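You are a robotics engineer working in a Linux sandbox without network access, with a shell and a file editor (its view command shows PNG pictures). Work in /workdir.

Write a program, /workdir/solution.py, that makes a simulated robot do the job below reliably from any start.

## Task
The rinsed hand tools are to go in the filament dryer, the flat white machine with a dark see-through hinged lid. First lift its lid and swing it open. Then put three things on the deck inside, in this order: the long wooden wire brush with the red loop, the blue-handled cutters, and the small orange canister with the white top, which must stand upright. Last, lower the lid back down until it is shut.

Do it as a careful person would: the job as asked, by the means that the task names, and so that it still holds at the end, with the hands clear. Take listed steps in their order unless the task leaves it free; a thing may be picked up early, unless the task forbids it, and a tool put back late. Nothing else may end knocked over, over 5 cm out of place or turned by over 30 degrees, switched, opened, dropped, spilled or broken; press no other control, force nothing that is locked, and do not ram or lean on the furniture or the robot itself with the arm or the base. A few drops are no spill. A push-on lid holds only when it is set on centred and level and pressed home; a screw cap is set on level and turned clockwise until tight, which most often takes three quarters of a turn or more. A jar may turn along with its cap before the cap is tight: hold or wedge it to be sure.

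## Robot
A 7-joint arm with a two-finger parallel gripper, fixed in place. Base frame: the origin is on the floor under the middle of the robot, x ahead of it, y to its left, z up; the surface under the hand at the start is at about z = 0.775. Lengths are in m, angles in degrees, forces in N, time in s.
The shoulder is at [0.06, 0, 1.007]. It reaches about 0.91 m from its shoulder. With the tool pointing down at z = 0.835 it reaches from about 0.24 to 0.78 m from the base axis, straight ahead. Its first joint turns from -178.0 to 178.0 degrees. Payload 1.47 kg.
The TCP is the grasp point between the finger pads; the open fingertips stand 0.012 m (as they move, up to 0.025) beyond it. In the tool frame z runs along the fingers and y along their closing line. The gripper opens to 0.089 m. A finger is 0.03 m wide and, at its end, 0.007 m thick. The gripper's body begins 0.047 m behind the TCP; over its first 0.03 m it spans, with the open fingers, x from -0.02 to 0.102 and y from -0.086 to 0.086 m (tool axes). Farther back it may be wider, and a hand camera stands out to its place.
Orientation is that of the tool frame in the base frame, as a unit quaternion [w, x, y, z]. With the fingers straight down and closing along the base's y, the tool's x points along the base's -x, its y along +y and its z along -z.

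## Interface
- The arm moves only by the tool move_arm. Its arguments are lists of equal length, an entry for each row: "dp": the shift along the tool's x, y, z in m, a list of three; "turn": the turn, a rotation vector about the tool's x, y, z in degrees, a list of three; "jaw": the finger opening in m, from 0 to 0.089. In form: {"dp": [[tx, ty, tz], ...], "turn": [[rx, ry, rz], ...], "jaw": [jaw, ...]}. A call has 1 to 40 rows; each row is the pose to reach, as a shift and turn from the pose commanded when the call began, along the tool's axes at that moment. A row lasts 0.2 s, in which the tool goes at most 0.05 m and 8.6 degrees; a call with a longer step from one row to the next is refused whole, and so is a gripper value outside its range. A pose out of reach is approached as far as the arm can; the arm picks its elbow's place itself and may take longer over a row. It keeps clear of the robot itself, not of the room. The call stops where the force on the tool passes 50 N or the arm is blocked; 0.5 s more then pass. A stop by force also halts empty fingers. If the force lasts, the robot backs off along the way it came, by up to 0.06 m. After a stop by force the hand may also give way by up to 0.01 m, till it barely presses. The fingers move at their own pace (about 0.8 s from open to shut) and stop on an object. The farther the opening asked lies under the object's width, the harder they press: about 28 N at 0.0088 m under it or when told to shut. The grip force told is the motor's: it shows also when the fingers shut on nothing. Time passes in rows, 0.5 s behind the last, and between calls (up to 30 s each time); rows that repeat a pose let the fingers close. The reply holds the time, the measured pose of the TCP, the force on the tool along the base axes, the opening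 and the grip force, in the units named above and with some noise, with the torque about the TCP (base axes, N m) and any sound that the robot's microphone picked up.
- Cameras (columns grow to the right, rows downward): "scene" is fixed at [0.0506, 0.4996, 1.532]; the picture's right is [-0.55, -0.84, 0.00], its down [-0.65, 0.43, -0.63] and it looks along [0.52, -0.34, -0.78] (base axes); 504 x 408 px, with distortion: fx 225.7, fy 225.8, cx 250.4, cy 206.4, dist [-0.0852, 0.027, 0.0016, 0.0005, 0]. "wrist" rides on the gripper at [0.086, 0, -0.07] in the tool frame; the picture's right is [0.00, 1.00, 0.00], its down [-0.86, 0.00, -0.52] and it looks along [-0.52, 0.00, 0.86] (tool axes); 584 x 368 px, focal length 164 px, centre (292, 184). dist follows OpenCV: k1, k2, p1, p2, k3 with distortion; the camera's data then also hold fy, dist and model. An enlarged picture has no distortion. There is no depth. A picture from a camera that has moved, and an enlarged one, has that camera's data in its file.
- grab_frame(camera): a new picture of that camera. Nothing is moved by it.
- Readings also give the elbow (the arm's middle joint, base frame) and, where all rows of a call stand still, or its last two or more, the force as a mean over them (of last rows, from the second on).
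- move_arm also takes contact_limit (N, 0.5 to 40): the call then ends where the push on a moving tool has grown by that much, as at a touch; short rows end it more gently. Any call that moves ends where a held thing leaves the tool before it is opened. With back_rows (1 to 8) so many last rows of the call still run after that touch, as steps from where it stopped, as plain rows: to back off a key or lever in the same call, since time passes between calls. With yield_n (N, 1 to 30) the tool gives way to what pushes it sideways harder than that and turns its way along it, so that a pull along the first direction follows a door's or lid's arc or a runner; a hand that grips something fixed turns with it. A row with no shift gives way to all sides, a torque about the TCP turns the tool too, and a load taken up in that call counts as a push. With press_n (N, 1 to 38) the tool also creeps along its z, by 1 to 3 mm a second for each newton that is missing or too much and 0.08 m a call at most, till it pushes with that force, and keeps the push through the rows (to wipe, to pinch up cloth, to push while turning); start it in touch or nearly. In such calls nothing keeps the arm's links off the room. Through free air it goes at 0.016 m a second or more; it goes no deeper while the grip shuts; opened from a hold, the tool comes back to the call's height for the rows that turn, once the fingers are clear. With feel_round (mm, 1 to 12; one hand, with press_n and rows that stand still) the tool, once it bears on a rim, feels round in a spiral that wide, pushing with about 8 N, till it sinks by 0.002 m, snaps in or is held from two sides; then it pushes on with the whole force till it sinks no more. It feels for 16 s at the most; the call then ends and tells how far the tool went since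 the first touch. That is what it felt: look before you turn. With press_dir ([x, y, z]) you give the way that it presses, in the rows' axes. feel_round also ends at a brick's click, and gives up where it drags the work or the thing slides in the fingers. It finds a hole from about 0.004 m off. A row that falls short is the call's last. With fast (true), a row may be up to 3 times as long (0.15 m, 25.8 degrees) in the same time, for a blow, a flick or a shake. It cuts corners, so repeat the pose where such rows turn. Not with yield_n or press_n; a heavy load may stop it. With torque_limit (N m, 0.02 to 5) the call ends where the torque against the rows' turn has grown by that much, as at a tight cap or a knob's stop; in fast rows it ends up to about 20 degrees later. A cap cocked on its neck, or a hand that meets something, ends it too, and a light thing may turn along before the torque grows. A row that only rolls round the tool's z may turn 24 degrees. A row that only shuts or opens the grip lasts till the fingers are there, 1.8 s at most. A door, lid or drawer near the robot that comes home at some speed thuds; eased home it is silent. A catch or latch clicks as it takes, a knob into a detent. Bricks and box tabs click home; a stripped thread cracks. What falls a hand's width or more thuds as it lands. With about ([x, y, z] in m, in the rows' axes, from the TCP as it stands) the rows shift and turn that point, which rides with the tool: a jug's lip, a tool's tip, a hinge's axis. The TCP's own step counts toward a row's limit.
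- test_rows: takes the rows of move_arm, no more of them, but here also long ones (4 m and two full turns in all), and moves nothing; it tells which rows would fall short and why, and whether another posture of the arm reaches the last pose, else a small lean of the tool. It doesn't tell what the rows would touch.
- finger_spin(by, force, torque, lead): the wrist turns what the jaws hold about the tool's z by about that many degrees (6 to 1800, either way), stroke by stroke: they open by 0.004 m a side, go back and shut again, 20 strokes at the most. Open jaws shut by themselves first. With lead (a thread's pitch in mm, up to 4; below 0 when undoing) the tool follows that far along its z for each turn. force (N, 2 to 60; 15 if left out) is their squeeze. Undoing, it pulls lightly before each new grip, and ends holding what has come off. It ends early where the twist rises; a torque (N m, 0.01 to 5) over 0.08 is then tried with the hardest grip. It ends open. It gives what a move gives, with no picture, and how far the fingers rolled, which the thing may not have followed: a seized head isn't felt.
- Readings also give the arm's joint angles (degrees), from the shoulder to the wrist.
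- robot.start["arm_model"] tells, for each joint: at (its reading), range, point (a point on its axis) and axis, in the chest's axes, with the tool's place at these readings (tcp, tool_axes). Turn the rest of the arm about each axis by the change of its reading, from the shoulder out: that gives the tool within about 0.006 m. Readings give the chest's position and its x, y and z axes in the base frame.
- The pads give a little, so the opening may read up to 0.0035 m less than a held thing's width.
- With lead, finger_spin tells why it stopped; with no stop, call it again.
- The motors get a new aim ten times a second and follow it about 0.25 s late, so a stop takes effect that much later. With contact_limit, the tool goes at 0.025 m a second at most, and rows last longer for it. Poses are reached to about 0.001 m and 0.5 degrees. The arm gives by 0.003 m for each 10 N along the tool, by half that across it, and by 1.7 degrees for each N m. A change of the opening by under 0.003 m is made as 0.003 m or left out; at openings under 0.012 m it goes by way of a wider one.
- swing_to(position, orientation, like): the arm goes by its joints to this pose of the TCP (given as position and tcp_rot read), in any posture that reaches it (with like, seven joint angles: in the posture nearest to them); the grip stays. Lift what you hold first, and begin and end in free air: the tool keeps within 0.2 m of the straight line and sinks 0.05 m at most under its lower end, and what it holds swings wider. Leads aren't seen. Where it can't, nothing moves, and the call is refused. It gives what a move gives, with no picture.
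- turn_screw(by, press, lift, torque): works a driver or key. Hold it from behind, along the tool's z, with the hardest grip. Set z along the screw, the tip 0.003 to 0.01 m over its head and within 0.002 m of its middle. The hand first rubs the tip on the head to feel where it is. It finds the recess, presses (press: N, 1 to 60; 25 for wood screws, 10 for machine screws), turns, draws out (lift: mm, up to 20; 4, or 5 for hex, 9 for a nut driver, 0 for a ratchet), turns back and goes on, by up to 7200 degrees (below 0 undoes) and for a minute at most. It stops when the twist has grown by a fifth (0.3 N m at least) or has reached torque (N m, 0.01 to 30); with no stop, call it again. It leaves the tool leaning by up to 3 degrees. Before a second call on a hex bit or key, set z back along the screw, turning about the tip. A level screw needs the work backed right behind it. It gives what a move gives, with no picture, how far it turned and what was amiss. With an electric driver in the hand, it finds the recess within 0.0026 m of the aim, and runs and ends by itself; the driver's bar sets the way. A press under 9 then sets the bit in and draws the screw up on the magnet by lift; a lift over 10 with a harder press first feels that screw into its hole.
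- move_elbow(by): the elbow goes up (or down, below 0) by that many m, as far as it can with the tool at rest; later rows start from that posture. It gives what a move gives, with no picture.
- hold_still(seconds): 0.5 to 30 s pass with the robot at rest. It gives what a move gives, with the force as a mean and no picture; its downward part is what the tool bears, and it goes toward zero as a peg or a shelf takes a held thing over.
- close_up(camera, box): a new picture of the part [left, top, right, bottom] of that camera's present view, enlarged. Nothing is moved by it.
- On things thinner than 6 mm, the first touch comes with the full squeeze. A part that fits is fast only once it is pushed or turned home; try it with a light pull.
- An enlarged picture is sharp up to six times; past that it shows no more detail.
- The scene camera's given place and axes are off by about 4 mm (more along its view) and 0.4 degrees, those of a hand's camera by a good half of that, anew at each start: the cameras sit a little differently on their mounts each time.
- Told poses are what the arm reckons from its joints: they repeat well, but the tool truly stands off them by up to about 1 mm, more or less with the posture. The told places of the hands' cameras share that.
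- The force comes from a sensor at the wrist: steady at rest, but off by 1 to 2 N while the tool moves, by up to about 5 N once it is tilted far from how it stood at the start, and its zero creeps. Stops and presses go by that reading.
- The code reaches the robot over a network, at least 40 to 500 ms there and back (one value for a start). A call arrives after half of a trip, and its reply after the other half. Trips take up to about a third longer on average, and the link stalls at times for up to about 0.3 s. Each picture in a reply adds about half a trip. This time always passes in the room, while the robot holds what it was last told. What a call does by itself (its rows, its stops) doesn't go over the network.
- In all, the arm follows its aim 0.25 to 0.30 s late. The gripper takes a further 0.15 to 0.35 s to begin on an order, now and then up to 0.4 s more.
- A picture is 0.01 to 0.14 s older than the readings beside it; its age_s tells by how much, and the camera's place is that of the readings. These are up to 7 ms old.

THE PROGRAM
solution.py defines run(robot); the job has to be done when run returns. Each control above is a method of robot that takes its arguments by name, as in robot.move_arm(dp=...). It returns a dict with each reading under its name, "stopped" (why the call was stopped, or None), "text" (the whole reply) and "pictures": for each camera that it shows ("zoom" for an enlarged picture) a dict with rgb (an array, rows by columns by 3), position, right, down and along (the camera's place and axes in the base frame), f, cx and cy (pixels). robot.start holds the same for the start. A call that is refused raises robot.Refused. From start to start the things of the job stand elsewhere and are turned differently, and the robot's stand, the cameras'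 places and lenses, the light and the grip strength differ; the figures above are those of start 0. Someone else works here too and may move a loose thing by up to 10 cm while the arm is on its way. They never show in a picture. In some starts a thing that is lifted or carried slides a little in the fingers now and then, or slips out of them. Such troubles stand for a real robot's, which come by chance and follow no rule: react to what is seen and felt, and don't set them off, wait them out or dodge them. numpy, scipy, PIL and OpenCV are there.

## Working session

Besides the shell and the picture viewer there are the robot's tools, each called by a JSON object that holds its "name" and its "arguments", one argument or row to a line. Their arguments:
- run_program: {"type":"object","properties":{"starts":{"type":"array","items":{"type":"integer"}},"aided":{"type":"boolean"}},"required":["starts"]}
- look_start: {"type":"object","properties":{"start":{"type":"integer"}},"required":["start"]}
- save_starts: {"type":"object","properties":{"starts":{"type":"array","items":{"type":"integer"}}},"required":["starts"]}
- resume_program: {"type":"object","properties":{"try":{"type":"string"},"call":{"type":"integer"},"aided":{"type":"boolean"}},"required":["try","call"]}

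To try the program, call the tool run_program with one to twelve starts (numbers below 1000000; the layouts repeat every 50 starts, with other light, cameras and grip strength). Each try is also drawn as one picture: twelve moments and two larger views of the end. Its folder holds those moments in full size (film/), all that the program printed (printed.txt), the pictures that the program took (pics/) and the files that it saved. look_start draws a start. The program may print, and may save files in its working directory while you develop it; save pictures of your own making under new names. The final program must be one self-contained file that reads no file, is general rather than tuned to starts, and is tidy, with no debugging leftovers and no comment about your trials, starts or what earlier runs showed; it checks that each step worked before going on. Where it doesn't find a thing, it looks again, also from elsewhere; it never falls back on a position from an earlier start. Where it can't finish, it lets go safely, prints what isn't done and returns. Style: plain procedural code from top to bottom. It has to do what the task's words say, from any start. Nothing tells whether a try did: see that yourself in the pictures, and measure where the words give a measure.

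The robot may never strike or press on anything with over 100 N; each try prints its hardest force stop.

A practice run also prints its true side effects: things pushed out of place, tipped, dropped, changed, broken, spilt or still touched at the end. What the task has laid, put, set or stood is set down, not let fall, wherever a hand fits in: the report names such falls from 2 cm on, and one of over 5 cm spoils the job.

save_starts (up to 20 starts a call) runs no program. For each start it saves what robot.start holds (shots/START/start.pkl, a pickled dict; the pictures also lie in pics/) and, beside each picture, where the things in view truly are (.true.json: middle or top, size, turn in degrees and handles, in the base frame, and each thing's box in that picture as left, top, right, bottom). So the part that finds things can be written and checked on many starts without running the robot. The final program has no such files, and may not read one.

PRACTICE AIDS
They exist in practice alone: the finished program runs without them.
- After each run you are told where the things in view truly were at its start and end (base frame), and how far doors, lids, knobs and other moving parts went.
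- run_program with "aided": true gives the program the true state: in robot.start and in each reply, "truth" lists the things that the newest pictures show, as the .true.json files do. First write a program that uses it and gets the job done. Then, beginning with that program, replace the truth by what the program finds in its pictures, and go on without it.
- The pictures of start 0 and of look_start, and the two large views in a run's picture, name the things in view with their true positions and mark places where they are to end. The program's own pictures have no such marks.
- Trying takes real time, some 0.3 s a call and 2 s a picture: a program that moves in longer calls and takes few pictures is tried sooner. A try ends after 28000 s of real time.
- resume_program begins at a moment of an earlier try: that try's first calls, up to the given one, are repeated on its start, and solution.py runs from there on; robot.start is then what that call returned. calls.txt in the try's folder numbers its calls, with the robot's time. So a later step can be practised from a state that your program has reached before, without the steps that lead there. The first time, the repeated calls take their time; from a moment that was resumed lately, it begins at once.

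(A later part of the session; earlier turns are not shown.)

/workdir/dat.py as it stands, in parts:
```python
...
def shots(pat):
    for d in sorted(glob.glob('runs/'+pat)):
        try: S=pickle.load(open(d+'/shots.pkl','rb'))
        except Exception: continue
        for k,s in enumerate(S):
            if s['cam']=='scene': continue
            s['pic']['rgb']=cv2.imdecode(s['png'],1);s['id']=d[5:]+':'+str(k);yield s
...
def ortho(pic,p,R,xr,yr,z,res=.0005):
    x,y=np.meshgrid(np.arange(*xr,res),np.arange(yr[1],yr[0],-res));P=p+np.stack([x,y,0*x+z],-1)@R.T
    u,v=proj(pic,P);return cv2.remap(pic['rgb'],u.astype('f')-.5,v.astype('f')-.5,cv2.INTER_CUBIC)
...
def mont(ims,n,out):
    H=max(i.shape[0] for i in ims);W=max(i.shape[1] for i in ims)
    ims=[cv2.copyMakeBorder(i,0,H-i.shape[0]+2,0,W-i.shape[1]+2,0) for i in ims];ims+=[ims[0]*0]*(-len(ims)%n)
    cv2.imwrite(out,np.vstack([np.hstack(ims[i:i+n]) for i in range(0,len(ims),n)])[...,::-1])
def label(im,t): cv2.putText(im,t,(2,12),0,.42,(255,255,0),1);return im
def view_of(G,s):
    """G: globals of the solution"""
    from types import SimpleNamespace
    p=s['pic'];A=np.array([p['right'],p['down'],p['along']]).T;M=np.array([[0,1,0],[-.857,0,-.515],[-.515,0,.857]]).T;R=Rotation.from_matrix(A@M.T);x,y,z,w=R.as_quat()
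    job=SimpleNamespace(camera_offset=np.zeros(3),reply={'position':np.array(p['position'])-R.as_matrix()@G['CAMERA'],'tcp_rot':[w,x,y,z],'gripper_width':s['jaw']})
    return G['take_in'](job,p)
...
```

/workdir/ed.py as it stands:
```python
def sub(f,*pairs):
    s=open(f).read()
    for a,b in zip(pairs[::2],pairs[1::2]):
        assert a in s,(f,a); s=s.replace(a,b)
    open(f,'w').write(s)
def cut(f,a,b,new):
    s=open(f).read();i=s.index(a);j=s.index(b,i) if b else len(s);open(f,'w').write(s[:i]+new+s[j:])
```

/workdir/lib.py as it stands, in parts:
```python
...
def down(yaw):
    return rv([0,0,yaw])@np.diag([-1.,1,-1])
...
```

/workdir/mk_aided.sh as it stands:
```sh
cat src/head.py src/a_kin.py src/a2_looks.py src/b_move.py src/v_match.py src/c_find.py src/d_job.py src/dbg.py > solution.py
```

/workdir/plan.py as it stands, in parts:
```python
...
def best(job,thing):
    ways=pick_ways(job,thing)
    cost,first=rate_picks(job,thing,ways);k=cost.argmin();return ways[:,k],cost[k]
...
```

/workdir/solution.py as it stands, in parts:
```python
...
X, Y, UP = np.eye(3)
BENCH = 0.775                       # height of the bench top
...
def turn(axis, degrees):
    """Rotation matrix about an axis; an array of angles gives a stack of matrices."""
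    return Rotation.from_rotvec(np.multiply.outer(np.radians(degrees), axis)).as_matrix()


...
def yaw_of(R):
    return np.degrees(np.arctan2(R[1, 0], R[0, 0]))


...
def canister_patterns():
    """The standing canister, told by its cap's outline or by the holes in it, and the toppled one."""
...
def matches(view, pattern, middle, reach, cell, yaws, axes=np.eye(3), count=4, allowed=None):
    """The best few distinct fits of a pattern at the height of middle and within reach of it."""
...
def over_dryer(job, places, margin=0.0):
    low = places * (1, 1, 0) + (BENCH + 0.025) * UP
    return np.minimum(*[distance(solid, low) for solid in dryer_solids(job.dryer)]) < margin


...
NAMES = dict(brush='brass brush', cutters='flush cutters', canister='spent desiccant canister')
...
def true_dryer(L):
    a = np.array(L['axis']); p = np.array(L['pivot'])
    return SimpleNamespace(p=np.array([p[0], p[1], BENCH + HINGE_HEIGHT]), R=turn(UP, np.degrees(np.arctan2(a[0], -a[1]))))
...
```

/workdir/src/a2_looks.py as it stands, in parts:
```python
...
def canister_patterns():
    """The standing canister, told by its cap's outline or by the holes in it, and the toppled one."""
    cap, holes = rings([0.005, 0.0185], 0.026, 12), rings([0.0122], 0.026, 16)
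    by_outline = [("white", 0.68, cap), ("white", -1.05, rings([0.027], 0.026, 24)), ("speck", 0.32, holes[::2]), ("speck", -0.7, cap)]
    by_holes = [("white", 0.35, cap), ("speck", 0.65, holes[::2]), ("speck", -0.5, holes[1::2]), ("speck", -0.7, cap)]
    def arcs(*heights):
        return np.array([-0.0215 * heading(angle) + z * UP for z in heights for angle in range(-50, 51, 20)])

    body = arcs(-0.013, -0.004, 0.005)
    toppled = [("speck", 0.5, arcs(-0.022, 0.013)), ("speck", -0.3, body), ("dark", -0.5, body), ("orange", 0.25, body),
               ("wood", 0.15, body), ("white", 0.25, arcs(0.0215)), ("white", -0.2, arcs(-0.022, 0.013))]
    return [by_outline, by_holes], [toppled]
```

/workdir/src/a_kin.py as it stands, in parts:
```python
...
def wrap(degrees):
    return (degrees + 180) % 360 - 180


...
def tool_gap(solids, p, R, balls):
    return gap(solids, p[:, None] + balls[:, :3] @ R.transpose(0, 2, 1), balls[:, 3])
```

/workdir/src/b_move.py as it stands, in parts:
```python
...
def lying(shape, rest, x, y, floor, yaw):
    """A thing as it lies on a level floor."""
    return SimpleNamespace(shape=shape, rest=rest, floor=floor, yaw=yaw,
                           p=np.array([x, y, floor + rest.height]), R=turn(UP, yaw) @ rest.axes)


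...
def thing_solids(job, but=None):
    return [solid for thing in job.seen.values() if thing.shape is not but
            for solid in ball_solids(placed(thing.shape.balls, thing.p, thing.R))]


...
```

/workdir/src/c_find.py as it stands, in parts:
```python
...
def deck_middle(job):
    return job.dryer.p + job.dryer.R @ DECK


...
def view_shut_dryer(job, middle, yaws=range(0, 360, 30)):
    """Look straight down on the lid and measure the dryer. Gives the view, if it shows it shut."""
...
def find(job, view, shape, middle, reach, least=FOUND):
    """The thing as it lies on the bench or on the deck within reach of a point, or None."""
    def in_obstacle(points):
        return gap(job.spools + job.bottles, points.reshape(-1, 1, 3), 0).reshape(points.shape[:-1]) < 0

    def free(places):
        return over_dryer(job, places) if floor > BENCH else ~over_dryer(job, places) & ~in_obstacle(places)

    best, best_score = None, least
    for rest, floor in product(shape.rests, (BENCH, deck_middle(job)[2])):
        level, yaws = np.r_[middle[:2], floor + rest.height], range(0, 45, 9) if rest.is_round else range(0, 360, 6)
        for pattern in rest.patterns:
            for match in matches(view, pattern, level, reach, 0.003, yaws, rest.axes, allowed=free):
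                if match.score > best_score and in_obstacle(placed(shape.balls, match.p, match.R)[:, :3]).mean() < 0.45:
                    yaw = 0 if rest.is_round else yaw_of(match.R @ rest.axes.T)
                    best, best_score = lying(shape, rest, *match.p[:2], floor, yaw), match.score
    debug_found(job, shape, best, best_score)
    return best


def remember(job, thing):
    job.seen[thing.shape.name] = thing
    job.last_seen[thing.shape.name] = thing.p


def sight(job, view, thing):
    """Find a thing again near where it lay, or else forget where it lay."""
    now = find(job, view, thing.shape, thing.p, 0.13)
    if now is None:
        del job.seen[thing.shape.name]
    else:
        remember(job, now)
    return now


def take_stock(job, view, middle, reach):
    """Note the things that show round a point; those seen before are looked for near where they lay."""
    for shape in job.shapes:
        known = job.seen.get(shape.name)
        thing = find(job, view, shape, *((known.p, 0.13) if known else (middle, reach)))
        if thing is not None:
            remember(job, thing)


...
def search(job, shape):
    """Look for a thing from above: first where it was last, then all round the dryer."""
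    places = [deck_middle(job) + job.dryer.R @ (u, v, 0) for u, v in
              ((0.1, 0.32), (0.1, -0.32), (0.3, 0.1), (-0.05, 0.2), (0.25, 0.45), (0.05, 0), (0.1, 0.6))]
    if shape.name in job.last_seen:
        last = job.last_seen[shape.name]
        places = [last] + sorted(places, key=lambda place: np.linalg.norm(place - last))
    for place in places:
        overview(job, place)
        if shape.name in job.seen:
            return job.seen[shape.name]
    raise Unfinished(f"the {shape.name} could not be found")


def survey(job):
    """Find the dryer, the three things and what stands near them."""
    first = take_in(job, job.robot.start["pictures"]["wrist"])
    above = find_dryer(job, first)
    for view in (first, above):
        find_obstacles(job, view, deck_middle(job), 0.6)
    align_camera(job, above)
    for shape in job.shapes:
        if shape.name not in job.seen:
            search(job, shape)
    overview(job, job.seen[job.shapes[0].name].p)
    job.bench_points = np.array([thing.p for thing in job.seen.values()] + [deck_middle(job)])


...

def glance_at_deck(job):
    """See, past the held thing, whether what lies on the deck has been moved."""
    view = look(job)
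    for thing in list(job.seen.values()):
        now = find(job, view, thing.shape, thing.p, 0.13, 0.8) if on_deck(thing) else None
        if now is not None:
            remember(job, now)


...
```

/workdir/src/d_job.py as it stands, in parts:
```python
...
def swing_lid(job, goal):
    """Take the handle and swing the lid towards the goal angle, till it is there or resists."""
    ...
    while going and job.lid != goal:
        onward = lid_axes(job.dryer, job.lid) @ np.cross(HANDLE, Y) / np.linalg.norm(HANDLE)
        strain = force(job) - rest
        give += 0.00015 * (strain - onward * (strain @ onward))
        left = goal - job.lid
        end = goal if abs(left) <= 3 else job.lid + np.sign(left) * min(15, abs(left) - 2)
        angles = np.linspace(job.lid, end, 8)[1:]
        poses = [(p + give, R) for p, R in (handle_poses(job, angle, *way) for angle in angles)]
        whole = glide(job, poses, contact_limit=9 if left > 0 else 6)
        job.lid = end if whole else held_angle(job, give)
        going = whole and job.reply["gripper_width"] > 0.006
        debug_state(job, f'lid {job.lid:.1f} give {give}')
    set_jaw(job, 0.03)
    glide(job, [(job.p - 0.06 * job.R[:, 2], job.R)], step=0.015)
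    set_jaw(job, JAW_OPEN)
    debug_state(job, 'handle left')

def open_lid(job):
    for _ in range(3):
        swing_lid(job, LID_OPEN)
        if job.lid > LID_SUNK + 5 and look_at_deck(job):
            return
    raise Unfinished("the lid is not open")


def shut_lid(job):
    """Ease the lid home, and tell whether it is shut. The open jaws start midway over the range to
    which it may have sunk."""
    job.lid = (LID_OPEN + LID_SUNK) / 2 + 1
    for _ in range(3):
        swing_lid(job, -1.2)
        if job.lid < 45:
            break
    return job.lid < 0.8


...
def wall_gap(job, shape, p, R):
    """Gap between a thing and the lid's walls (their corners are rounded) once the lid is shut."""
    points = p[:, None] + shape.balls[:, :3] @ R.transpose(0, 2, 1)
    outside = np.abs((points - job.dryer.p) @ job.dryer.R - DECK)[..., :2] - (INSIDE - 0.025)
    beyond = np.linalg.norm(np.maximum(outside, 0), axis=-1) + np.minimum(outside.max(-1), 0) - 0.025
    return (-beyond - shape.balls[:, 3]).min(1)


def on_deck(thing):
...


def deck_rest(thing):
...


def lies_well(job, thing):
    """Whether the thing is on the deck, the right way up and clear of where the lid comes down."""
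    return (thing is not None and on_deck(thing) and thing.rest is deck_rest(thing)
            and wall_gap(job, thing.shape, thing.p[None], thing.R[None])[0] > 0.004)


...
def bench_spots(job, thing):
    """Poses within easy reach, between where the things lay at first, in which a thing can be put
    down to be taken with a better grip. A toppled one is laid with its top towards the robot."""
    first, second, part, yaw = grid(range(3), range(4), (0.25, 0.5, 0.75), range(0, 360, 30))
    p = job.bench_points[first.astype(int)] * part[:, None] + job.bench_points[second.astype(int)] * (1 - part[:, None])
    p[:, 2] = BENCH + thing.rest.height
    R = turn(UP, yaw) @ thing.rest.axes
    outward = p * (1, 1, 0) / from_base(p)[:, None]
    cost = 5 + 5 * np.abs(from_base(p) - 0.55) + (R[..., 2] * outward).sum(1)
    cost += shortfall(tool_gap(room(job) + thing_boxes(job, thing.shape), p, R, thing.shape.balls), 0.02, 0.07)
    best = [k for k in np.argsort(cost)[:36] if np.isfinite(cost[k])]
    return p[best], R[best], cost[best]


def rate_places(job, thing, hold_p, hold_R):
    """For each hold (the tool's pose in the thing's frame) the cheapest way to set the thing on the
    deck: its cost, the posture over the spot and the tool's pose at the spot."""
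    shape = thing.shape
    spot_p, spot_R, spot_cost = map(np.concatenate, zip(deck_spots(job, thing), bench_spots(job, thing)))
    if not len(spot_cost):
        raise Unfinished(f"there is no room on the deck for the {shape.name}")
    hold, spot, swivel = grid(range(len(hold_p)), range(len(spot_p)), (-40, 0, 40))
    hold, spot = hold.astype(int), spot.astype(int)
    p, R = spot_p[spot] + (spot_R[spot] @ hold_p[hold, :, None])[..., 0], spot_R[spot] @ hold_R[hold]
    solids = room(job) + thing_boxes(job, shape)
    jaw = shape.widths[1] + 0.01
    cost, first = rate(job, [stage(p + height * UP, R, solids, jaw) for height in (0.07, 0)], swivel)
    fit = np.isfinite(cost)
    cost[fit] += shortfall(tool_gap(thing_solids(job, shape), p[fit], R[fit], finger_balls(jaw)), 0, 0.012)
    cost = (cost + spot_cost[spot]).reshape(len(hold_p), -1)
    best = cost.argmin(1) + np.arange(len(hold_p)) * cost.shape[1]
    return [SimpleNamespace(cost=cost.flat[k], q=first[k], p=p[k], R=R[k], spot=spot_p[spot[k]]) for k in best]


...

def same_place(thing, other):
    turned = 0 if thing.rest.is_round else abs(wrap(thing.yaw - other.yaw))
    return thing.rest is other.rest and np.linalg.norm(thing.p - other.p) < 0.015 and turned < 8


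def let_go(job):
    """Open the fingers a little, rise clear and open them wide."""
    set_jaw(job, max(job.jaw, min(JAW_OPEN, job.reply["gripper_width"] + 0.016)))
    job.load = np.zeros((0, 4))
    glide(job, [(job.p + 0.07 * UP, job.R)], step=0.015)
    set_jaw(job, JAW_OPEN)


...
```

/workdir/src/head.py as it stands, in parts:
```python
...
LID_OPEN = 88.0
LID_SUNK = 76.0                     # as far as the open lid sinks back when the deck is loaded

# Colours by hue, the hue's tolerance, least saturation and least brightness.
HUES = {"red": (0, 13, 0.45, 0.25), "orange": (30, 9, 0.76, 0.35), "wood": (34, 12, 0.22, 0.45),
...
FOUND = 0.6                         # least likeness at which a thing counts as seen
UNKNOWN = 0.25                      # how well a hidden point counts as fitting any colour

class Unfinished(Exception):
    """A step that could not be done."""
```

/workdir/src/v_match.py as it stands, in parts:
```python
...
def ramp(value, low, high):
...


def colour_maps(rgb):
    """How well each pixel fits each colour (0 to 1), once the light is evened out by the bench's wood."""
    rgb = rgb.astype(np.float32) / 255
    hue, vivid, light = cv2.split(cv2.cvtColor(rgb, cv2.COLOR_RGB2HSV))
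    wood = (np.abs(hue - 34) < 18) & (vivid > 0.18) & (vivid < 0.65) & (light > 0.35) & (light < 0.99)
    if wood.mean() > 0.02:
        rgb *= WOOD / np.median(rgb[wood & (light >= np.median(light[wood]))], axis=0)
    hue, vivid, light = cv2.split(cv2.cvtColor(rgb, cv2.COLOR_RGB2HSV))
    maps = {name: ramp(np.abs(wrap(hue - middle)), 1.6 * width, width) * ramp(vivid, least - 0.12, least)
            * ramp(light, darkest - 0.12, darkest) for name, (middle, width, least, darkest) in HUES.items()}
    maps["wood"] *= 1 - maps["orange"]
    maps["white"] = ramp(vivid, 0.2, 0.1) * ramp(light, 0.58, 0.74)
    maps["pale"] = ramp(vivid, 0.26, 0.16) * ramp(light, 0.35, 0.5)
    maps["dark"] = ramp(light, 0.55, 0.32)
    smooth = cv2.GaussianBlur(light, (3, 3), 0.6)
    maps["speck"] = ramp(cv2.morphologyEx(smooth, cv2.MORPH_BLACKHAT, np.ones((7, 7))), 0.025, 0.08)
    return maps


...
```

```bash
cd /workdir && sed -i 's/"^pick|/"^stunt|^pick|/' lg.sh; sh lg.sh 017 | sed -E 's/(no way to pick inf ){2,}/NOWAYxN /g'; for s in 28 29 33 34 35 36 37 38; do echo == $s; grep -A400 -E "^stunt|no way" runs/017_start$s/log.txt | grep "canister .* rest" | cut -c12-130 | uniq | head -5; done
```

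```text
== runs/017_start28 Done: the three things are in the dryer and its lid is shut.
| H | bru 2,180,0,0,0,0,0 c4.0 w25 drawn23 low-1 | bru 0,180,20,0,0,0,0 c0.2 w16 low0 off2 wall30 | cut 3,180,10,0,0,0,0 c1.2 w11 low-3 off0 wall19 | can 2,180,50,0,0,0,0 c1.1 w44 stunt False 482 | can 0,0,-10,0,0,0,0 c2.4 w44 low0 off1 wall50 | H lid1.0 lid0.0 (can 0.68 tilt0 ERR 205mm -178deg)
== runs/017_start29 Not done: the canister is not on the deck
(can 0.70 tilt0 ERR 565mm 136deg) | H | bru 2,0,20,-5,0,0,-60 c4.8 w25 drawn23 low1 | bru 0,0,30,0,0,0,-60 c0.4 w16 low1 (can 0.62 tilt0 ERR 484mm 166deg) off4 wall34 | cut 3,180,10,0,0,0,0 c1.8 w12 low-2 (can 0.65 tilt0 ERR 371mm 43deg) off2 wall22 | can 0,0,-20,0,0,0,-20 c2.2 (can 0.64 tilt0 ERR 328mm -136deg) | can 0,0,-10,0,0,0,-40 c3.8 (can 0.62 tilt0 ERR 340mm -135deg) | can 0,0,-10,0,0,0,-40 c4.6 (can 0.74 tilt0 ERR 404mm -134deg) no way to pick inf (can 0.88 tilt0 ERR 408mm -137deg) no way to pick inf (can 0.83 tilt0 ERR 408mm -138deg) no way to pick inf (can 0.85 tilt0 ERR 408mm -138deg) no way to pick inf (can 0.84 tilt0 ERR 408mm -138deg) no way to pick inf (can 0.84 tilt0 ERR 408mm -138deg) no way to pick inf (can 0.85 tilt0 ERR 408mm -138deg) no way to pick inf (can 0.86 tilt0 ERR 408mm -138deg) no way to pick inf (can 0.85 tilt0 ERR 408mm -138deg) no way to pick inf (can 0.86 tilt0 ERR 408mm -138deg) no way to pick inf
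== runs/017_start33 Done: the three things are in the dryer and its lid is shut.
| H | bru 2,180,0,0,0,0,0 c4.0 w26 drawn24 low0 | bru 0,180,20,0,0,0,0 c0.1 w16 low2 off2 wall29 | cut 0,180,-10,0,0,0,-20 c1.3 w12 NOTCARRIED#75 z0.858 left | cut 0,0,10,0,0,0,0 c1.2 w12 low21 off6 wall22 | can 0,0,-20,0,0,0,0 c0.9 w44 stunt False 397 | can 0,0,-30,0,0,0,0 c0.7 w44 low4 off2 wall54 | H lid1.0 lid0.8 | H | H lid1.0 lid0.6 (can 0.68 tilt0 ERR 203mm -179deg)
== runs/017_start34 Done: the three things are in the dryer and its lid is shut.
| H | bru 2,180,-10,5,0,0,-40 c4.4 w25 drawn22 low1 | bru 0,0,20,0,0,0,-40 c0.3 w16 low0 off1 wall30 | cut 3,180,30,0,0,0,-80 c1.7 w11 low1 off2 wall25 | can 8,180,20,0,0,0,0 c0.5 w44 stunt False 0 | can 0,180,30,0,0,0,-60 c2.7 w44 low0 off0 wall23 | H lid1.0 lid0.4 (can 0.63 tilt0 ERR 215mm -133deg)
== runs/017_start35 Not done: the canister is not on the deck
(can 0.64 tilt0 ERR 159mm -135deg) | H (can 0.62 tilt0 ERR 142mm -48deg) | bru 2,0,30,-5,0,0,-80 c4.8 w26 drawn24 low2 | bru 0,0,30,0,0,0,-80 c0.6 w16 low0 off2 wall29 | cut 0,180,-10,0,0,0,0 c1.1 w12 low-1 off2 wall19 | can 1,0,20,0,0,0,-20 c1.4 w44 stunt False 389 (can 0.73 tilt0 ERR 288mm -136deg) no way to pick inf (can 0.89 tilt0 ERR 341mm -137deg) no way to pick inf (can 0.89 tilt0 ERR 342mm -138deg) no way to pick inf (can 0.84 tilt0 ERR 341mm -139deg) no way to pick inf (can 0.87 tilt0 ERR 342mm -138deg) no way to pick inf (can 0.85 tilt0 ERR 342mm -139deg) no way to pick inf (can 0.87 tilt0 ERR 342mm -139deg) no way to pick inf (can 0.81 tilt0 ERR 342mm -138deg) no way to pick inf (can 0.86 tilt0 ERR 342mm -139deg) no way to pick inf (can 0.88 tilt0 ERR 342mm -139deg) no way to pick inf (can 0.86 tilt0 ERR 342mm -139deg) no way to pick inf (can 0.84 tilt0 ERR 342mm -139deg) no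 way to pick inf
== runs/017_start36 Done: the three things are in the dryer and its lid is shut.
| H (can 0.69 tilt0 ERR 96mm -48deg) | bru 2,0,40,-10,0,0,-80 c5.3 w13 drawn13 low1 | bru 0,0,30,-10,0,0,-80 c1.2 w16 low0 (can 0.72 tilt0 ERR 97mm -44deg) off2 wall30 | cut 3,0,30,0,0,0,-80 c2.9 w11 low0 (can 0.69 tilt0 ERR 101mm -48deg) off0 wall24 | can 0,0,20,0,0,0,25 c5.6 | can 0,0,40,0,0,0,0 c1.2 w44 stunt False None | can 0,0,40,0,0,0,0 c1.2 w44 low0 off1 wall45 | H lid1.0 lid-0.0 (can 0.65 tilt0 ERR 180mm -134deg)
== runs/017_start37 Not done: the canister is not on the deck
(can 0.65 tilt0 ERR 287mm 179deg) | H (can 0.61 tilt0 ERR 398mm -6deg) | bru 2,180,0,0,0,0,0 c4.0 w25 drawn22 low0 (can 0.66 tilt0 ERR 283mm -179deg) | bru 0,180,20,0,0,0,0 c0.1 w16 low0 (can 0.63 tilt0 ERR 352mm -89deg) off0 wall29 | cut 3,180,10,0,0,0,0 c1.3 w11 low-2 (can 0.65 tilt0 ERR 400mm -6deg) off1 wall20 | can 0,0,-30,0,0,0,-20 c1.1 (can 0.69 tilt0 ERR 369mm 1deg) | can 0,0,-30,0,0,0,0 c0.7 (can 0.69 tilt0 ERR 346mm -180deg) | can 0,0,-20,0,0,0,-80 c2.5 (can 0.82 tilt0 ERR 432mm -179deg) no way to pick inf (can 0.88 tilt0 ERR 434mm 176deg) no way to pick inf (can 0.89 tilt0 ERR 434mm 175deg) no way to pick inf (can 0.88 tilt0 ERR 434mm 175deg) no way to pick inf (can 0.89 tilt0 ERR 434mm 175deg) no way to pick inf (can 0.88 tilt0 ERR 434mm 175deg) no way to pick inf (can 0.88 tilt0 ERR 434mm 175deg) no way to pick inf (can 0.87 tilt0 ERR 434mm 175deg) no way to pick inf (can 0.88 tilt0 ERR 434mm 175deg) no way to pick inf (can 0.88 tilt0 ERR 434mm 175deg) no way to pick inf
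== runs/017_start38 Done: the three things are in the dryer and its lid is shut.
| H | bru 2,180,-10,5,0,-15,-40 c4.5 w25 drawn21 low0 | bru 0,0,30,0,0,0,0 c0.2 w16 low1 off2 wall33 | cut 3,0,20,0,0,0,-40 c1.4 w12 low6 off1 wall18 | can 5,0,50,0,0,0,0 c1.2 w43 stunt False 554 | can 0,0,-30,0,0,0,-20 c1.0 w44 FAILED#121 z0.8896 left | can 6,180,50,0,0,0,0 c1.3 w43 low17 off4 wall49 | H lid1.0 lid-0.3 (can 0.67 tilt0 ERR 208mm -132deg)
== 28
 0.96 rest 1 at [ 0.1511  0.2884 -0.03  ] yaw 163 | true [ 0.1529  0.2921 -0.03  ] tilt 88 ERR 4mm 163deg
 0.91 rest 1 at [ 0.1522  0.2936 -0.03  ] yaw 166 | true [ 0.1529  0.2921 -0.03  ] tilt 88 ERR 2mm 166deg
 1.00 rest 0 at [0.0879 0.0388 0.029 ] yaw 0 | true [0.0895 0.038  0.028 ] tilt 1 ERR 2mm 0deg
 0.68 rest 1 at [0.2899 0.0692 0.025 ] yaw -178 | true [0.0875 0.0372 0.025 ] tilt 0 ERR 205mm -178deg
== 29
 0.88 rest 1 at [ 0.3228 -0.0727 -0.03  ] yaw -137 | true [ 0.4578  0.3127 -0.026 ] tilt 0 ERR 408mm -137deg
 0.83 rest 1 at [ 0.3234 -0.0727 -0.03  ] yaw -138 | true [ 0.4578  0.3127 -0.026 ] tilt 0 ERR 408mm -138deg
 0.85 rest 1 at [ 0.3233 -0.0723 -0.03  ] yaw -138 | true [ 0.4578  0.3127 -0.026 ] tilt 0 ERR 408mm -138deg
 0.84 rest 1 at [ 0.3231 -0.0725 -0.03  ] yaw -138 | true [ 0.4578  0.3127 -0.026 ] tilt 0 ERR 408mm -138deg
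 0.84 rest 1 at [ 0.3232 -0.0725 -0.03  ] yaw -138 | true [ 0.4578  0.3127 -0.026 ] tilt 0 ERR 408mm -138deg
== 33
 0.97 rest 1 at [ 0.2461  0.3043 -0.03  ] yaw 125 | true [ 0.2448  0.3077 -0.03  ] tilt 88 ERR 4mm 125deg
 0.74 rest 1 at [ 0.2442  0.3052 -0.03  ] yaw 123 | true [ 0.2448  0.3077 -0.03  ] tilt 88 ERR 3mm 123deg
 1.00 rest 0 at [0.0916 0.0382 0.029 ] yaw 0 | true [0.0898 0.0396 0.028 ] tilt 1 ERR 2mm 0deg
 1.00 rest 0 at [0.0929 0.0384 0.029 ] yaw 0 | true [0.0909 0.0387 0.029 ] tilt 1 ERR 2mm 0deg
 0.68 rest 1 at [0.2904 0.0678 0.025 ] yaw -179 | true [0.0897 0.0391 0.025 ] tilt 0 ERR 203mm -179deg
== 34
 0.96 rest 1 at [ 0.2354  0.2422 -0.03  ] yaw -25 | true [ 0.2336  0.2377 -0.03  ] tilt 88 ERR 5mm -25deg
 0.98 rest 1 at [ 0.2351  0.2387 -0.03  ] yaw -29 | true [ 0.2336  0.2377 -0.03  ] tilt 88 ERR 2mm -29deg
 1.00 rest 0 at [ 0.1305 -0.0701  0.029 ] yaw 0 | true [ 0.1298 -0.0716  0.027 ] tilt 1 ERR 2mm 0deg
 0.63 rest 1 at [0.291  0.0703 0.025 ] yaw -133 | true [ 0.1281 -0.0706  0.025 ] tilt 0 ERR 215mm -133deg
== 35
 0.73 rest 1 at [ 0.3243 -0.0191 -0.03  ] yaw -136 | true [ 0.3186  0.2687 -0.026 ] tilt 0 ERR 288mm -136deg
 0.89 rest 1 at [ 0.3239 -0.0726 -0.03  ] yaw -137 | true [ 0.3186  0.2687 -0.026 ] tilt 0 ERR 341mm -137deg
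 0.89 rest 1 at [ 0.3241 -0.0727 -0.03  ] yaw -138 | true [ 0.3186  0.2687 -0.026 ] tilt 0 ERR 342mm -138deg
 0.84 rest 1 at [ 0.3244 -0.0725 -0.03  ] yaw -139 | true [ 0.3186  0.2687 -0.026 ] tilt 0 ERR 341mm -139deg
 0.87 rest 1 at [ 0.3245 -0.0731 -0.03  ] yaw -138 | true [ 0.3186  0.2687 -0.026 ] tilt 0 ERR 342mm -138deg
== 36
 0.95 rest 0 at [ 0.2407  0.2232 -0.026 ] yaw 0 | true [ 0.24    0.2227 -0.026 ] tilt 0 ERR 1mm 0deg
 1.00 rest 0 at [ 0.2406  0.2238 -0.026 ] yaw 0 | true [ 0.24    0.2227 -0.026 ] tilt 0 ERR 1mm 0deg
 1.00 rest 0 at [0.0988 0.0483 0.029 ] yaw 0 | true [0.0986 0.0487 0.028 ] tilt 1 ERR 0mm 0deg
 0.65 rest 1 at [0.2724 0.0077 0.025 ] yaw -134 | true [0.0974 0.0515 0.025 ] tilt 0 ERR 180mm -134deg
== 37
 0.88 rest 1 at [ 0.3242 -0.0712 -0.03  ] yaw 176 | true [ 0.4615  0.3401 -0.026 ] tilt 0 ERR 434mm 176deg
 0.89 rest 1 at [ 0.3245 -0.0714 -0.03  ] yaw 175 | true [ 0.4615  0.3401 -0.026 ] tilt 0 ERR 434mm 175deg
 0.88 rest 1 at [ 0.3242 -0.0714 -0.03  ] yaw 175 | true [ 0.4615  0.3401 -0.026 ] tilt 0 ERR 434mm 175deg
 0.89 rest 1 at [ 0.3244 -0.0712 -0.03  ] yaw 175 | true [ 0.4615  0.3401 -0.026 ] tilt 0 ERR 434mm 175deg
 0.88 rest 1 at [ 0.3243 -0.0713 -0.03  ] yaw 175 | true [ 0.4615  0.3401 -0.026 ] tilt 0 ERR 434mm 175deg
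== 38
 0.98 rest 1 at [ 0.1847  0.323  -0.03  ] yaw 85 | true [ 0.1859  0.3229 -0.03  ] tilt 88 ERR 1mm 85deg
 0.88 rest 1 at [ 0.185   0.3224 -0.03  ] yaw 86 | true [ 0.1859  0.3229 -0.03  ] tilt 88 ERR 1mm 86deg
 1.00 rest 0 at [ 0.1804  0.3224 -0.026 ] yaw 0 | true [ 0.1802  0.3215 -0.026 ] tilt 0 ERR 1mm 0deg
 1.00 rest 0 at [ 0.1811  0.3227 -0.026 ] yaw 0 | true [ 0.1802  0.3215 -0.026 ] tilt 0 ERR 1mm 0deg
 1.00 rest 0 at [0.0864 0.0384 0.029 ] yaw 0 | true [0.0877 0.0384 0.028 ] tilt 1 ERR 1mm 0deg
```

```bash
cd /workdir && cat > tt.py <<'E'
"""toppled pattern: true and false scores"""
import sys
exec(open('solution.py').read());from dat import *
pat=canister_patterns()[1][0];T=[];F=[]
for n,s in enumerate(list(shots('016_start21'))+list(shots('017*'))):
    t=s['all'].get(NAMES['canister'])
    if not t or s['tag'] in('start',) or (n%3 and t['tilt']<45): continue
    D=true_dryer(s['all']['filament dryer lid']);job=SimpleNamespace(dryer=D);v=view_of(globals(),s);c=np.array(t['centre'])
    for fl in(BENCH,.83):
        mid=np.r_[(D.p+D.R@(.25,.1,0))[:2],fl+.022]
        for m in matches(v,pat,mid,.3,.003,range(0,360,10),turn(Y,90),count=3,allowed=lambda P:over_dryer(job,P)==(fl>BENCH)):
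            e=np.linalg.norm(m.p-c);rec=(m.score,s['id'],s['pic'],m.p,m.R,{k:x for k,x in v.maps.items()} and None,s['jaw'])
            if e<.015 and t['tilt']>45:T.append(rec)
            elif e>.04 or t['tilt']<45:F.append(rec)
F.sort(key=lambda r:-r[0]);pickle.dump((T,F[:150]),open('/tmp/tf.pkl','wb'))
print('true',np.round(sorted(r[0] for r in T),2));print('false',np.round([r[0] for r in F[:150:4]],2))
def im(r):
    R=turn(UP,yaw_of(r[4]@turn(Y,90).T));return label(ortho(r[2],r[3],R,(-.05,.05),(-.04,.04),.015,.0007),f'{r[0]:.2f}')
mont([im(r) for r in T[:24]]+[im(r) for r in F[:96:3]],8,'v/a.png')
E
sh mk_aided.sh; time python3 tt.py
```

```text
true [0.78 0.91 0.91 0.93 0.94 0.96 0.96 0.97 0.98 0.98 0.99]
false [0.89 0.87 0.85 0.78 0.75 0.73 0.71 0.7  0.69 0.68 0.67 0.67 0.66 0.66 0.66 0.65 0.65 0.65 0.65 0.65 0.65 0.65 0.65 0.65 0.65 0.65 0.64 0.64 0.64 0.64 0.64 0.64 0.64 0.64 0.64 0.64 0.64 0.64]
real	0m19.669s
user	0m19.134s
sys	0m0.489s
```

View /workdir/v/a.png

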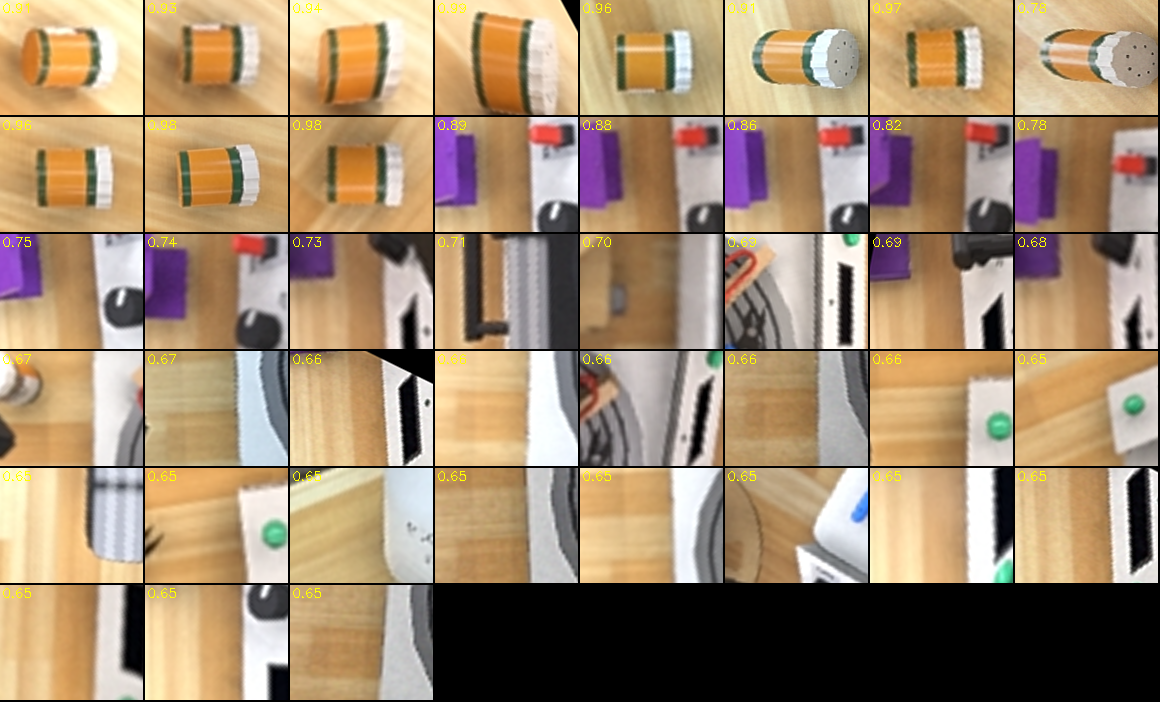

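```bash
cd /workdir && python3 - <<'E'
from ed import *
cut('src/a2_looks.py','    body = arcs(','    return [by_outline','''    body, bands = arcs(-0.013, -0.004, 0.005), arcs(-0.022, 0.013)
    toppled = [("band", 0.62, bands), ("band", -0.6, body), ("dark", -0.4, body), ("orange", 0.15, body), ("wood", 0.08, body),
               ("white", 0.25, arcs(0.0215)), ("white", -0.2, bands)]
''')
sub('src/v_match.py','''    return maps
''','''    maps["band"] = maps["speck"] * ramp(np.abs(hue - 112), 74, 64) * ramp(vivid, 0.1, 0.2)
    return maps
''')
E
sh mk_aided.sh; time python3 tt.py
```

```text
true [0.43 0.53 0.64 0.65 0.66 0.68 0.69 0.7  0.8  0.83 0.84 0.85 0.87 0.88 0.96 0.96 0.98 0.99 1.  ]
false [0.55 0.46 0.46 0.45 0.44 0.43 0.43 0.42 0.42 0.41 0.41 0.4  0.4  0.4  0.39 0.39 0.39 0.38 0.38 0.38 0.37 0.37 0.36 0.36 0.36 0.36 0.35 0.35 0.35 0.34 0.34 0.34 0.33 0.33 0.33 0.33 0.33 0.33]
real	0m18.988s
user	0m18.608s
sys	0m0.495s
```

View /workdir/v/a.png

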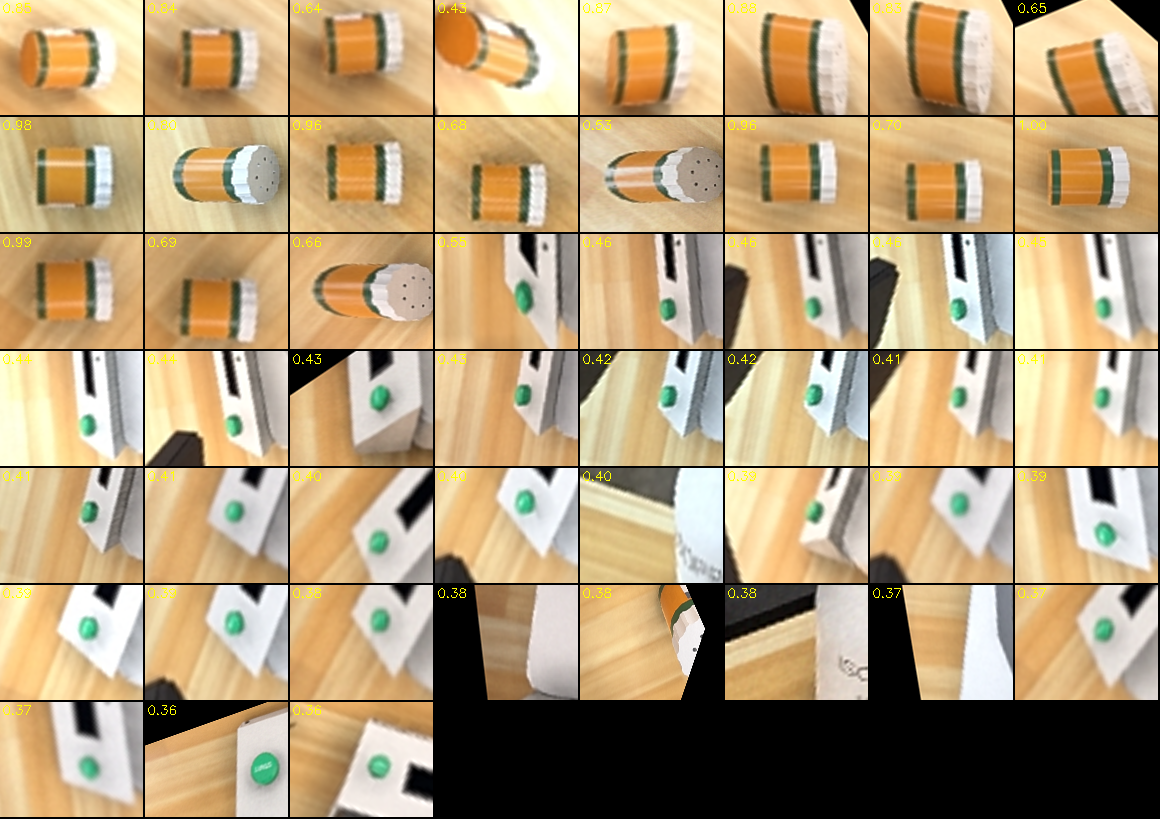

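```bash
cd /workdir && python3 - <<'E'
from ed import *
sub('src/v_match.py','''maps["speck"] * ramp(np.abs(hue - 112), 74, 64) * ramp(vivid, 0.1, 0.2)''','''np.maximum(maps["speck"], maps["dark"]) * ramp(np.abs(hue - 112), 74, 64) * ramp(vivid, 0.12, 0.22)''')
f='src/c_find.py'
sub(f,'''    """Note the things that show round a point; those seen before are looked for near where they lay."""
    for shape in job.shapes:
        known = job.seen.get(shape.name)
        thing = find(job, view, shape, *((known.p, 0.13) if known else (middle, reach)))
        if thing is not None:
''','''    """Note the things that show round a point. Of two sightings far apart the clearer one counts."""
    for shape in job.shapes:
        known, thing = job.seen.get(shape.name), find(job, view, shape, middle, reach)
        if thing and (not known or thing.score > known.score or np.linalg.norm(thing.p - known.p) < 0.13):
''','''        if shape.name in job.seen:
            return job.seen[shape.name]
    raise Unfinished(f"the {shape.name} could not be found")
''','''        if shape.name in job.seen and job.seen[shape.name].score > CLEAR:
            break
    if shape.name not in job.seen:
        raise Unfinished(f"the {shape.name} could not be found")
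    return job.seen[shape.name]
''','''best, best_score = lying(shape, rest, *match.p[:2], floor, yaw), match.score
''','''best = lying(shape, rest, *match.p[:2], floor, yaw)
                    best.score = best_score = match.score
''','''        if shape.name not in job.seen:
            search(job, shape)''','''        if shape.name not in job.seen or job.seen[shape.name].score < CLEAR:
            search(job, shape)''')
sub('src/head.py','UNKNOWN =','CLEAR = 0.7                         # likeness from which no better sighting is sought\nUNKNOWN =')
E
sh mk_aided.sh; python3 tt.py; grep -h "^   [a-z]* 0\.[0-9]* rest\|^shot" runs/01[567]*/log.txt | awk '/^shot/{t=$3;next} {e=$(NF-1)+0; if (e<20) print t,$1,$2}' | python3 -c "
import sys,collections,numpy as np
d=collections.defaultdict(list)
for l in sys.stdin:
    a=l.split();d[a[0],a[1]].append(float(a[2]))
for k in sorted(d):print(k,len(d[k]),np.percentile(d[k],[0,5,25,50]).round(2))"; grep -h -B1 -A0 "^   [a-z]* none" runs/01[567]*/log.txt | grep -A1 "^shot.*pick_up" | grep none | head
```

```text
true [0.42 0.51 0.6  0.64 0.65 0.67 0.68 0.69 0.76 0.77 0.83 0.83 0.87 0.89 0.94 0.94 0.97 0.98 1.  ]
false [0.55 0.46 0.46 0.46 0.45 0.44 0.43 0.42 0.41 0.41 0.41 0.41 0.4  0.4  0.39 0.39 0.39 0.39 0.38 0.38 0.37 0.37 0.36 0.36 0.36 0.36 0.35 0.35 0.35 0.34 0.34 0.34 0.33 0.33 0.33 0.33 0.33 0.33]
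('glance_at_deck', 'brush') 14 [0.8  0.82 0.86 0.9 ]
('glance_at_deck', 'cutters') 7 [0.81 0.81 0.84 0.86]
('look_at_deck', 'brush') 78 [0.87 0.9  0.94 0.96]
('look_at_deck', 'canister') 13 [0.61 0.63 0.68 0.78]
('look_at_deck', 'cutters') 55 [0.63 0.86 0.95 0.98]
('overview', 'brush') 131 [0.62 0.66 0.74 0.8 ]
('overview', 'canister') 78 [0.68 0.74 0.89 0.95]
('overview', 'cutters') 127 [0.62 0.7  0.83 0.93]
('pick_up', 'brush') 54 [0.82 0.88 0.9  0.93]
('pick_up', 'canister') 5 [0.74 0.77 0.88 0.91]
('pick_up', 'cutters') 7 [0.98 0.98 0.98 0.98]
   canister none | true [ 0.4578  0.3127 -0.026 ] tilt 0
   canister none | true [ 0.4578  0.3127 -0.026 ] tilt 0
   canister none | true [ 0.4615  0.3401 -0.026 ] tilt 0
   canister none | true [ 0.4615  0.3401 -0.026 ] tilt 0
   canister none | true [ 0.4615  0.3401 -0.026 ] tilt 0
```

```bash
cd /workdir && grep -h -E "lid -?[01]\.[0-9] give" runs/01[4567]*/log.txt | grep -v "lid 1.0 give" | sed -E 's/.*#[0-9]+ lid (\S+) give.*F (\[[^]]*\]).*\] lid (\S+) .*/\1 \3 \2/' | sort -n | awk '{printf "%s/%s/%s ", $1,$2,$5}'; echo; python3 - <<'E'
from ed import *
f='src/c_find.py'
sub(f,'''    now = find(job, view, thing.shape, thing.p, 0.13)
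    if now is None:
        del job.seen[thing.shape.name]
    else:
        remember(job, now)
    return now
''','''    now = find(job, view, thing.shape, thing.p, 0.13, least=0.45)
    if now is not None and (now.score > FOUND or same_place(now, thing)):
        remember(job, now)
        return now
    del job.seen[thing.shape.name]
    return None
''','''def remember(job, thing):''','''def same_place(thing, other):
    turned = 0 if thing.rest.is_round else abs(wrap(thing.yaw - other.yaw))
    return thing.rest is other.rest and np.linalg.norm(thing.p - other.p) < 0.015 and turned < 8


def remember(job, thing):''','''def glance_at_deck(job):''','''def look_at_lid(job):
    """Let go of, the lid either falls shut or leans open. See which."""
    job.lid, job.sunk = LID_LEANING, LID_LEANING - LID_SUNK
    if view_shut_dryer(job, deck_middle(job)) is not None:
        job.lid = 0.0


def glance_at_deck(job):''')
f='src/d_job.py'
cut(f,'def same_place','def let_go','')
sub(f,'''            return
    raise Unfinished("the lid is not open")''','''            return
        look_at_lid(job)
    raise Unfinished("the lid is not open")''','''    """Ease the lid home, and tell whether it is shut. The open jaws start midway over the range to
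    which it may have sunk."""
    job.lid = (LID_OPEN + LID_SUNK) / 2 + 1
    for _ in range(3):
        swing_lid(job, -1.2)
        if job.lid < 45:
            break
    return job.lid < 0.8
''','''    """Ease the lid home, and tell whether it came all the way down."""
    job.lid = LID_LEANING
    for _ in range(3):
        swing_lid(job, -1.2)
        if job.lid < 10:
            break
        look_at_lid(job)
        if job.lid == 0:
            break
    return job.lid < 1.1
''','contact_limit=9 if left > 0 else 6','contact_limit=11 if left > 0 else 6',
'''    """Whether the thing is on the deck, the right way up and clear of where the lid comes down."""
    return (thing is not None and on_deck(thing) and thing.rest is deck_rest(thing)
            and wall_gap(job, thing.shape, thing.p[None], thing.R[None])[0] > 0.004)
''','''    """Whether the thing is on the deck, the right way up, on nothing else and clear of the lid's walls."""
    if thing is None or not on_deck(thing) or thing.rest is not deck_rest(thing):
        return False
    shape, p, R = thing.shape, thing.p[None], thing.R[None]
    return wall_gap(job, shape, p, R)[0] > 0.004 and tool_gap(thing_solids(job, shape), p, R, shape.balls)[0] > -0.006
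''','''    if not len(spot_cost):
        raise Unfinished(f"there is no room on the deck for the {shape.name}")
''','')
sub('src/head.py','''LID_SUNK = 76.0                     # as far as the open lid sinks back when the deck is loaded
''','''LID_SUNK = 76.0                     # as far as the open lid sinks back when the deck is loaded
LID_LEANING = 83.0                  # where the open jaws find the handle anywhere between the two
''')
E
sh mk_aided.sh
```

```text
-1.2/-0.0/4.1] -1.2/-0.0/3.3] -0.3/-0.0/0.7] -0.3/0.0/-0.2] -0.2/-0.0/1.0] -0.1/-0.0/0.8] -0.1/-0.0/0.7] -0.0/-0.0/0.7] 0.0/-0.0/0.4] 0.0/-0.0/-0.2] 0.1/0.0/-0.3] 0.1/0.0/0.0] 0.1/0.0/0.2] 0.2/-0.0/-0.5] 0.2/-0.0/1.2] 0.2/-0.0/0.4] 0.2/-0.0/1.0] 0.3/-0.0/0.0] 0.3/-0.0/0.5] 0.3/-0.0/-0.3] 0.3/-0.0/0.0] 0.3/-0.0/0.1] 0.4/-0.0/-0.6] 0.4/0.0/0.4] 0.5/-0.0/0.5] 0.5/-0.0/0.9] 0.6/-0.0/-0.2] 0.6/-0.0/0.2] 0.6/0.0/-0.4] 0.8/-0.0/0.5] 0.8/-0.0/0.2] 0.8/-0.0/0.2] 0.8/0.0/0.1] 0.8/0.0/0.3] 
```

```bash
cd /workdir && python3 - <<'E'
from ed import *
sub('src/d_job.py','job.lid < 1.1','job.lid < 1.2','best = [k for k in np.argsort(cost)[:36] if np.isfinite(cost[k])]','best = np.argsort(cost)[:36]')
E
sh mk_aided.sh; grep -h via runs/017_start{29,34,37}/log.txt | cut -c1-110 | head -24
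```

```text
   via [0.3704 0.6691 0.8961] [ 93.  54. -48.  70.  54.  55. -43.] 132.9
   via [0.3576 0.6822 0.9289] [ 99.  47. -43.  79.  32.  37.   2.] 134.6
   via [0.31   0.6096 0.9093] [ 95.  32. -28.  92.  -1.  43.  47.] 136.3
   via [0.2665 0.5487 0.9289] [ 92.  19. -16. 106. -31.  50.  90.] 137.9
   via [0.4004 0.4176 0.9227] [ 68.  20.  -8. 102. -26.  67. 115.] 139.4
   via [0.4633 0.267  0.9289] [ 44.  20.   0.  98. -21.  84. 140.] 140.7
   via [0.3737 0.5701 0.9249] [ 59.  27.   6.  92. -17.  47.  94.] 172.9
   via [0.3655 0.4997 0.9272] [ 59.  25.   4.  91. -13.  66. 101.] 174.1
   via [0.5414 0.3017 0.9272] [ 36.  20.   0.  98. -11.  61.  90.] 175.4
   via [0.3875 0.6607 0.9286] [ 82.  45. -29.  69.  22.  51.  -2.] 124.4
   via [0.3451 0.5922 0.9228] [ 79.  31. -16.  87.  -1.  51.  40.] 126.1
   via [0.2892 0.5286 0.9286] [ 77.  17.  -5. 105. -22.  53.  81.] 127.7
   via [0.4287 0.3954 0.9263] [ 56.  17.  -2. 103. -19.  63. 106.] 129.9
   via [0.504  0.2342 0.9286] [ 35.  17.   0. 102. -17.  74. 131.] 131.2
   via [0.5887 0.5459 0.9031] [ 77.  62. -61.  66.  67.  58. -37.] 169.7
   via [0.5957 0.5322 0.9287] [ 79.  53. -51.  75.  42.  41.  -2.] 171.2
   via [0.4677 0.5646 0.9204] [ 88.  41. -41.  84.  12.  44.  37.] 172.9
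   via [0.3429 0.5783 0.9287] [ 99.  32. -33.  93. -14.  48.  75.] 174.5
   via [0.4368 0.4115 0.9076] [ 70.  25. -16.  96. -18.  66. 109.] 176.0
   via [0.4621 0.2476 0.9287] [ 42.  19.   0.  99. -20.  85. 142.] 177.5
   via [0.3214 0.4927 0.8577] [68. 30. -6. 94. -1. 65. 91.] 209.0
   via [0.3189 0.4983 0.8464] [ 66.  34. -12.  89.  22.  71.  80.] 210.3
   via [0.3274 0.5275 0.8569] [ 65.  39. -18.  84.  44.  77.  68.] 211.6
   via [0.3558 0.5669 0.8891] [ 63.  44. -25.  80.  67.  83.  57.] 212.9
```

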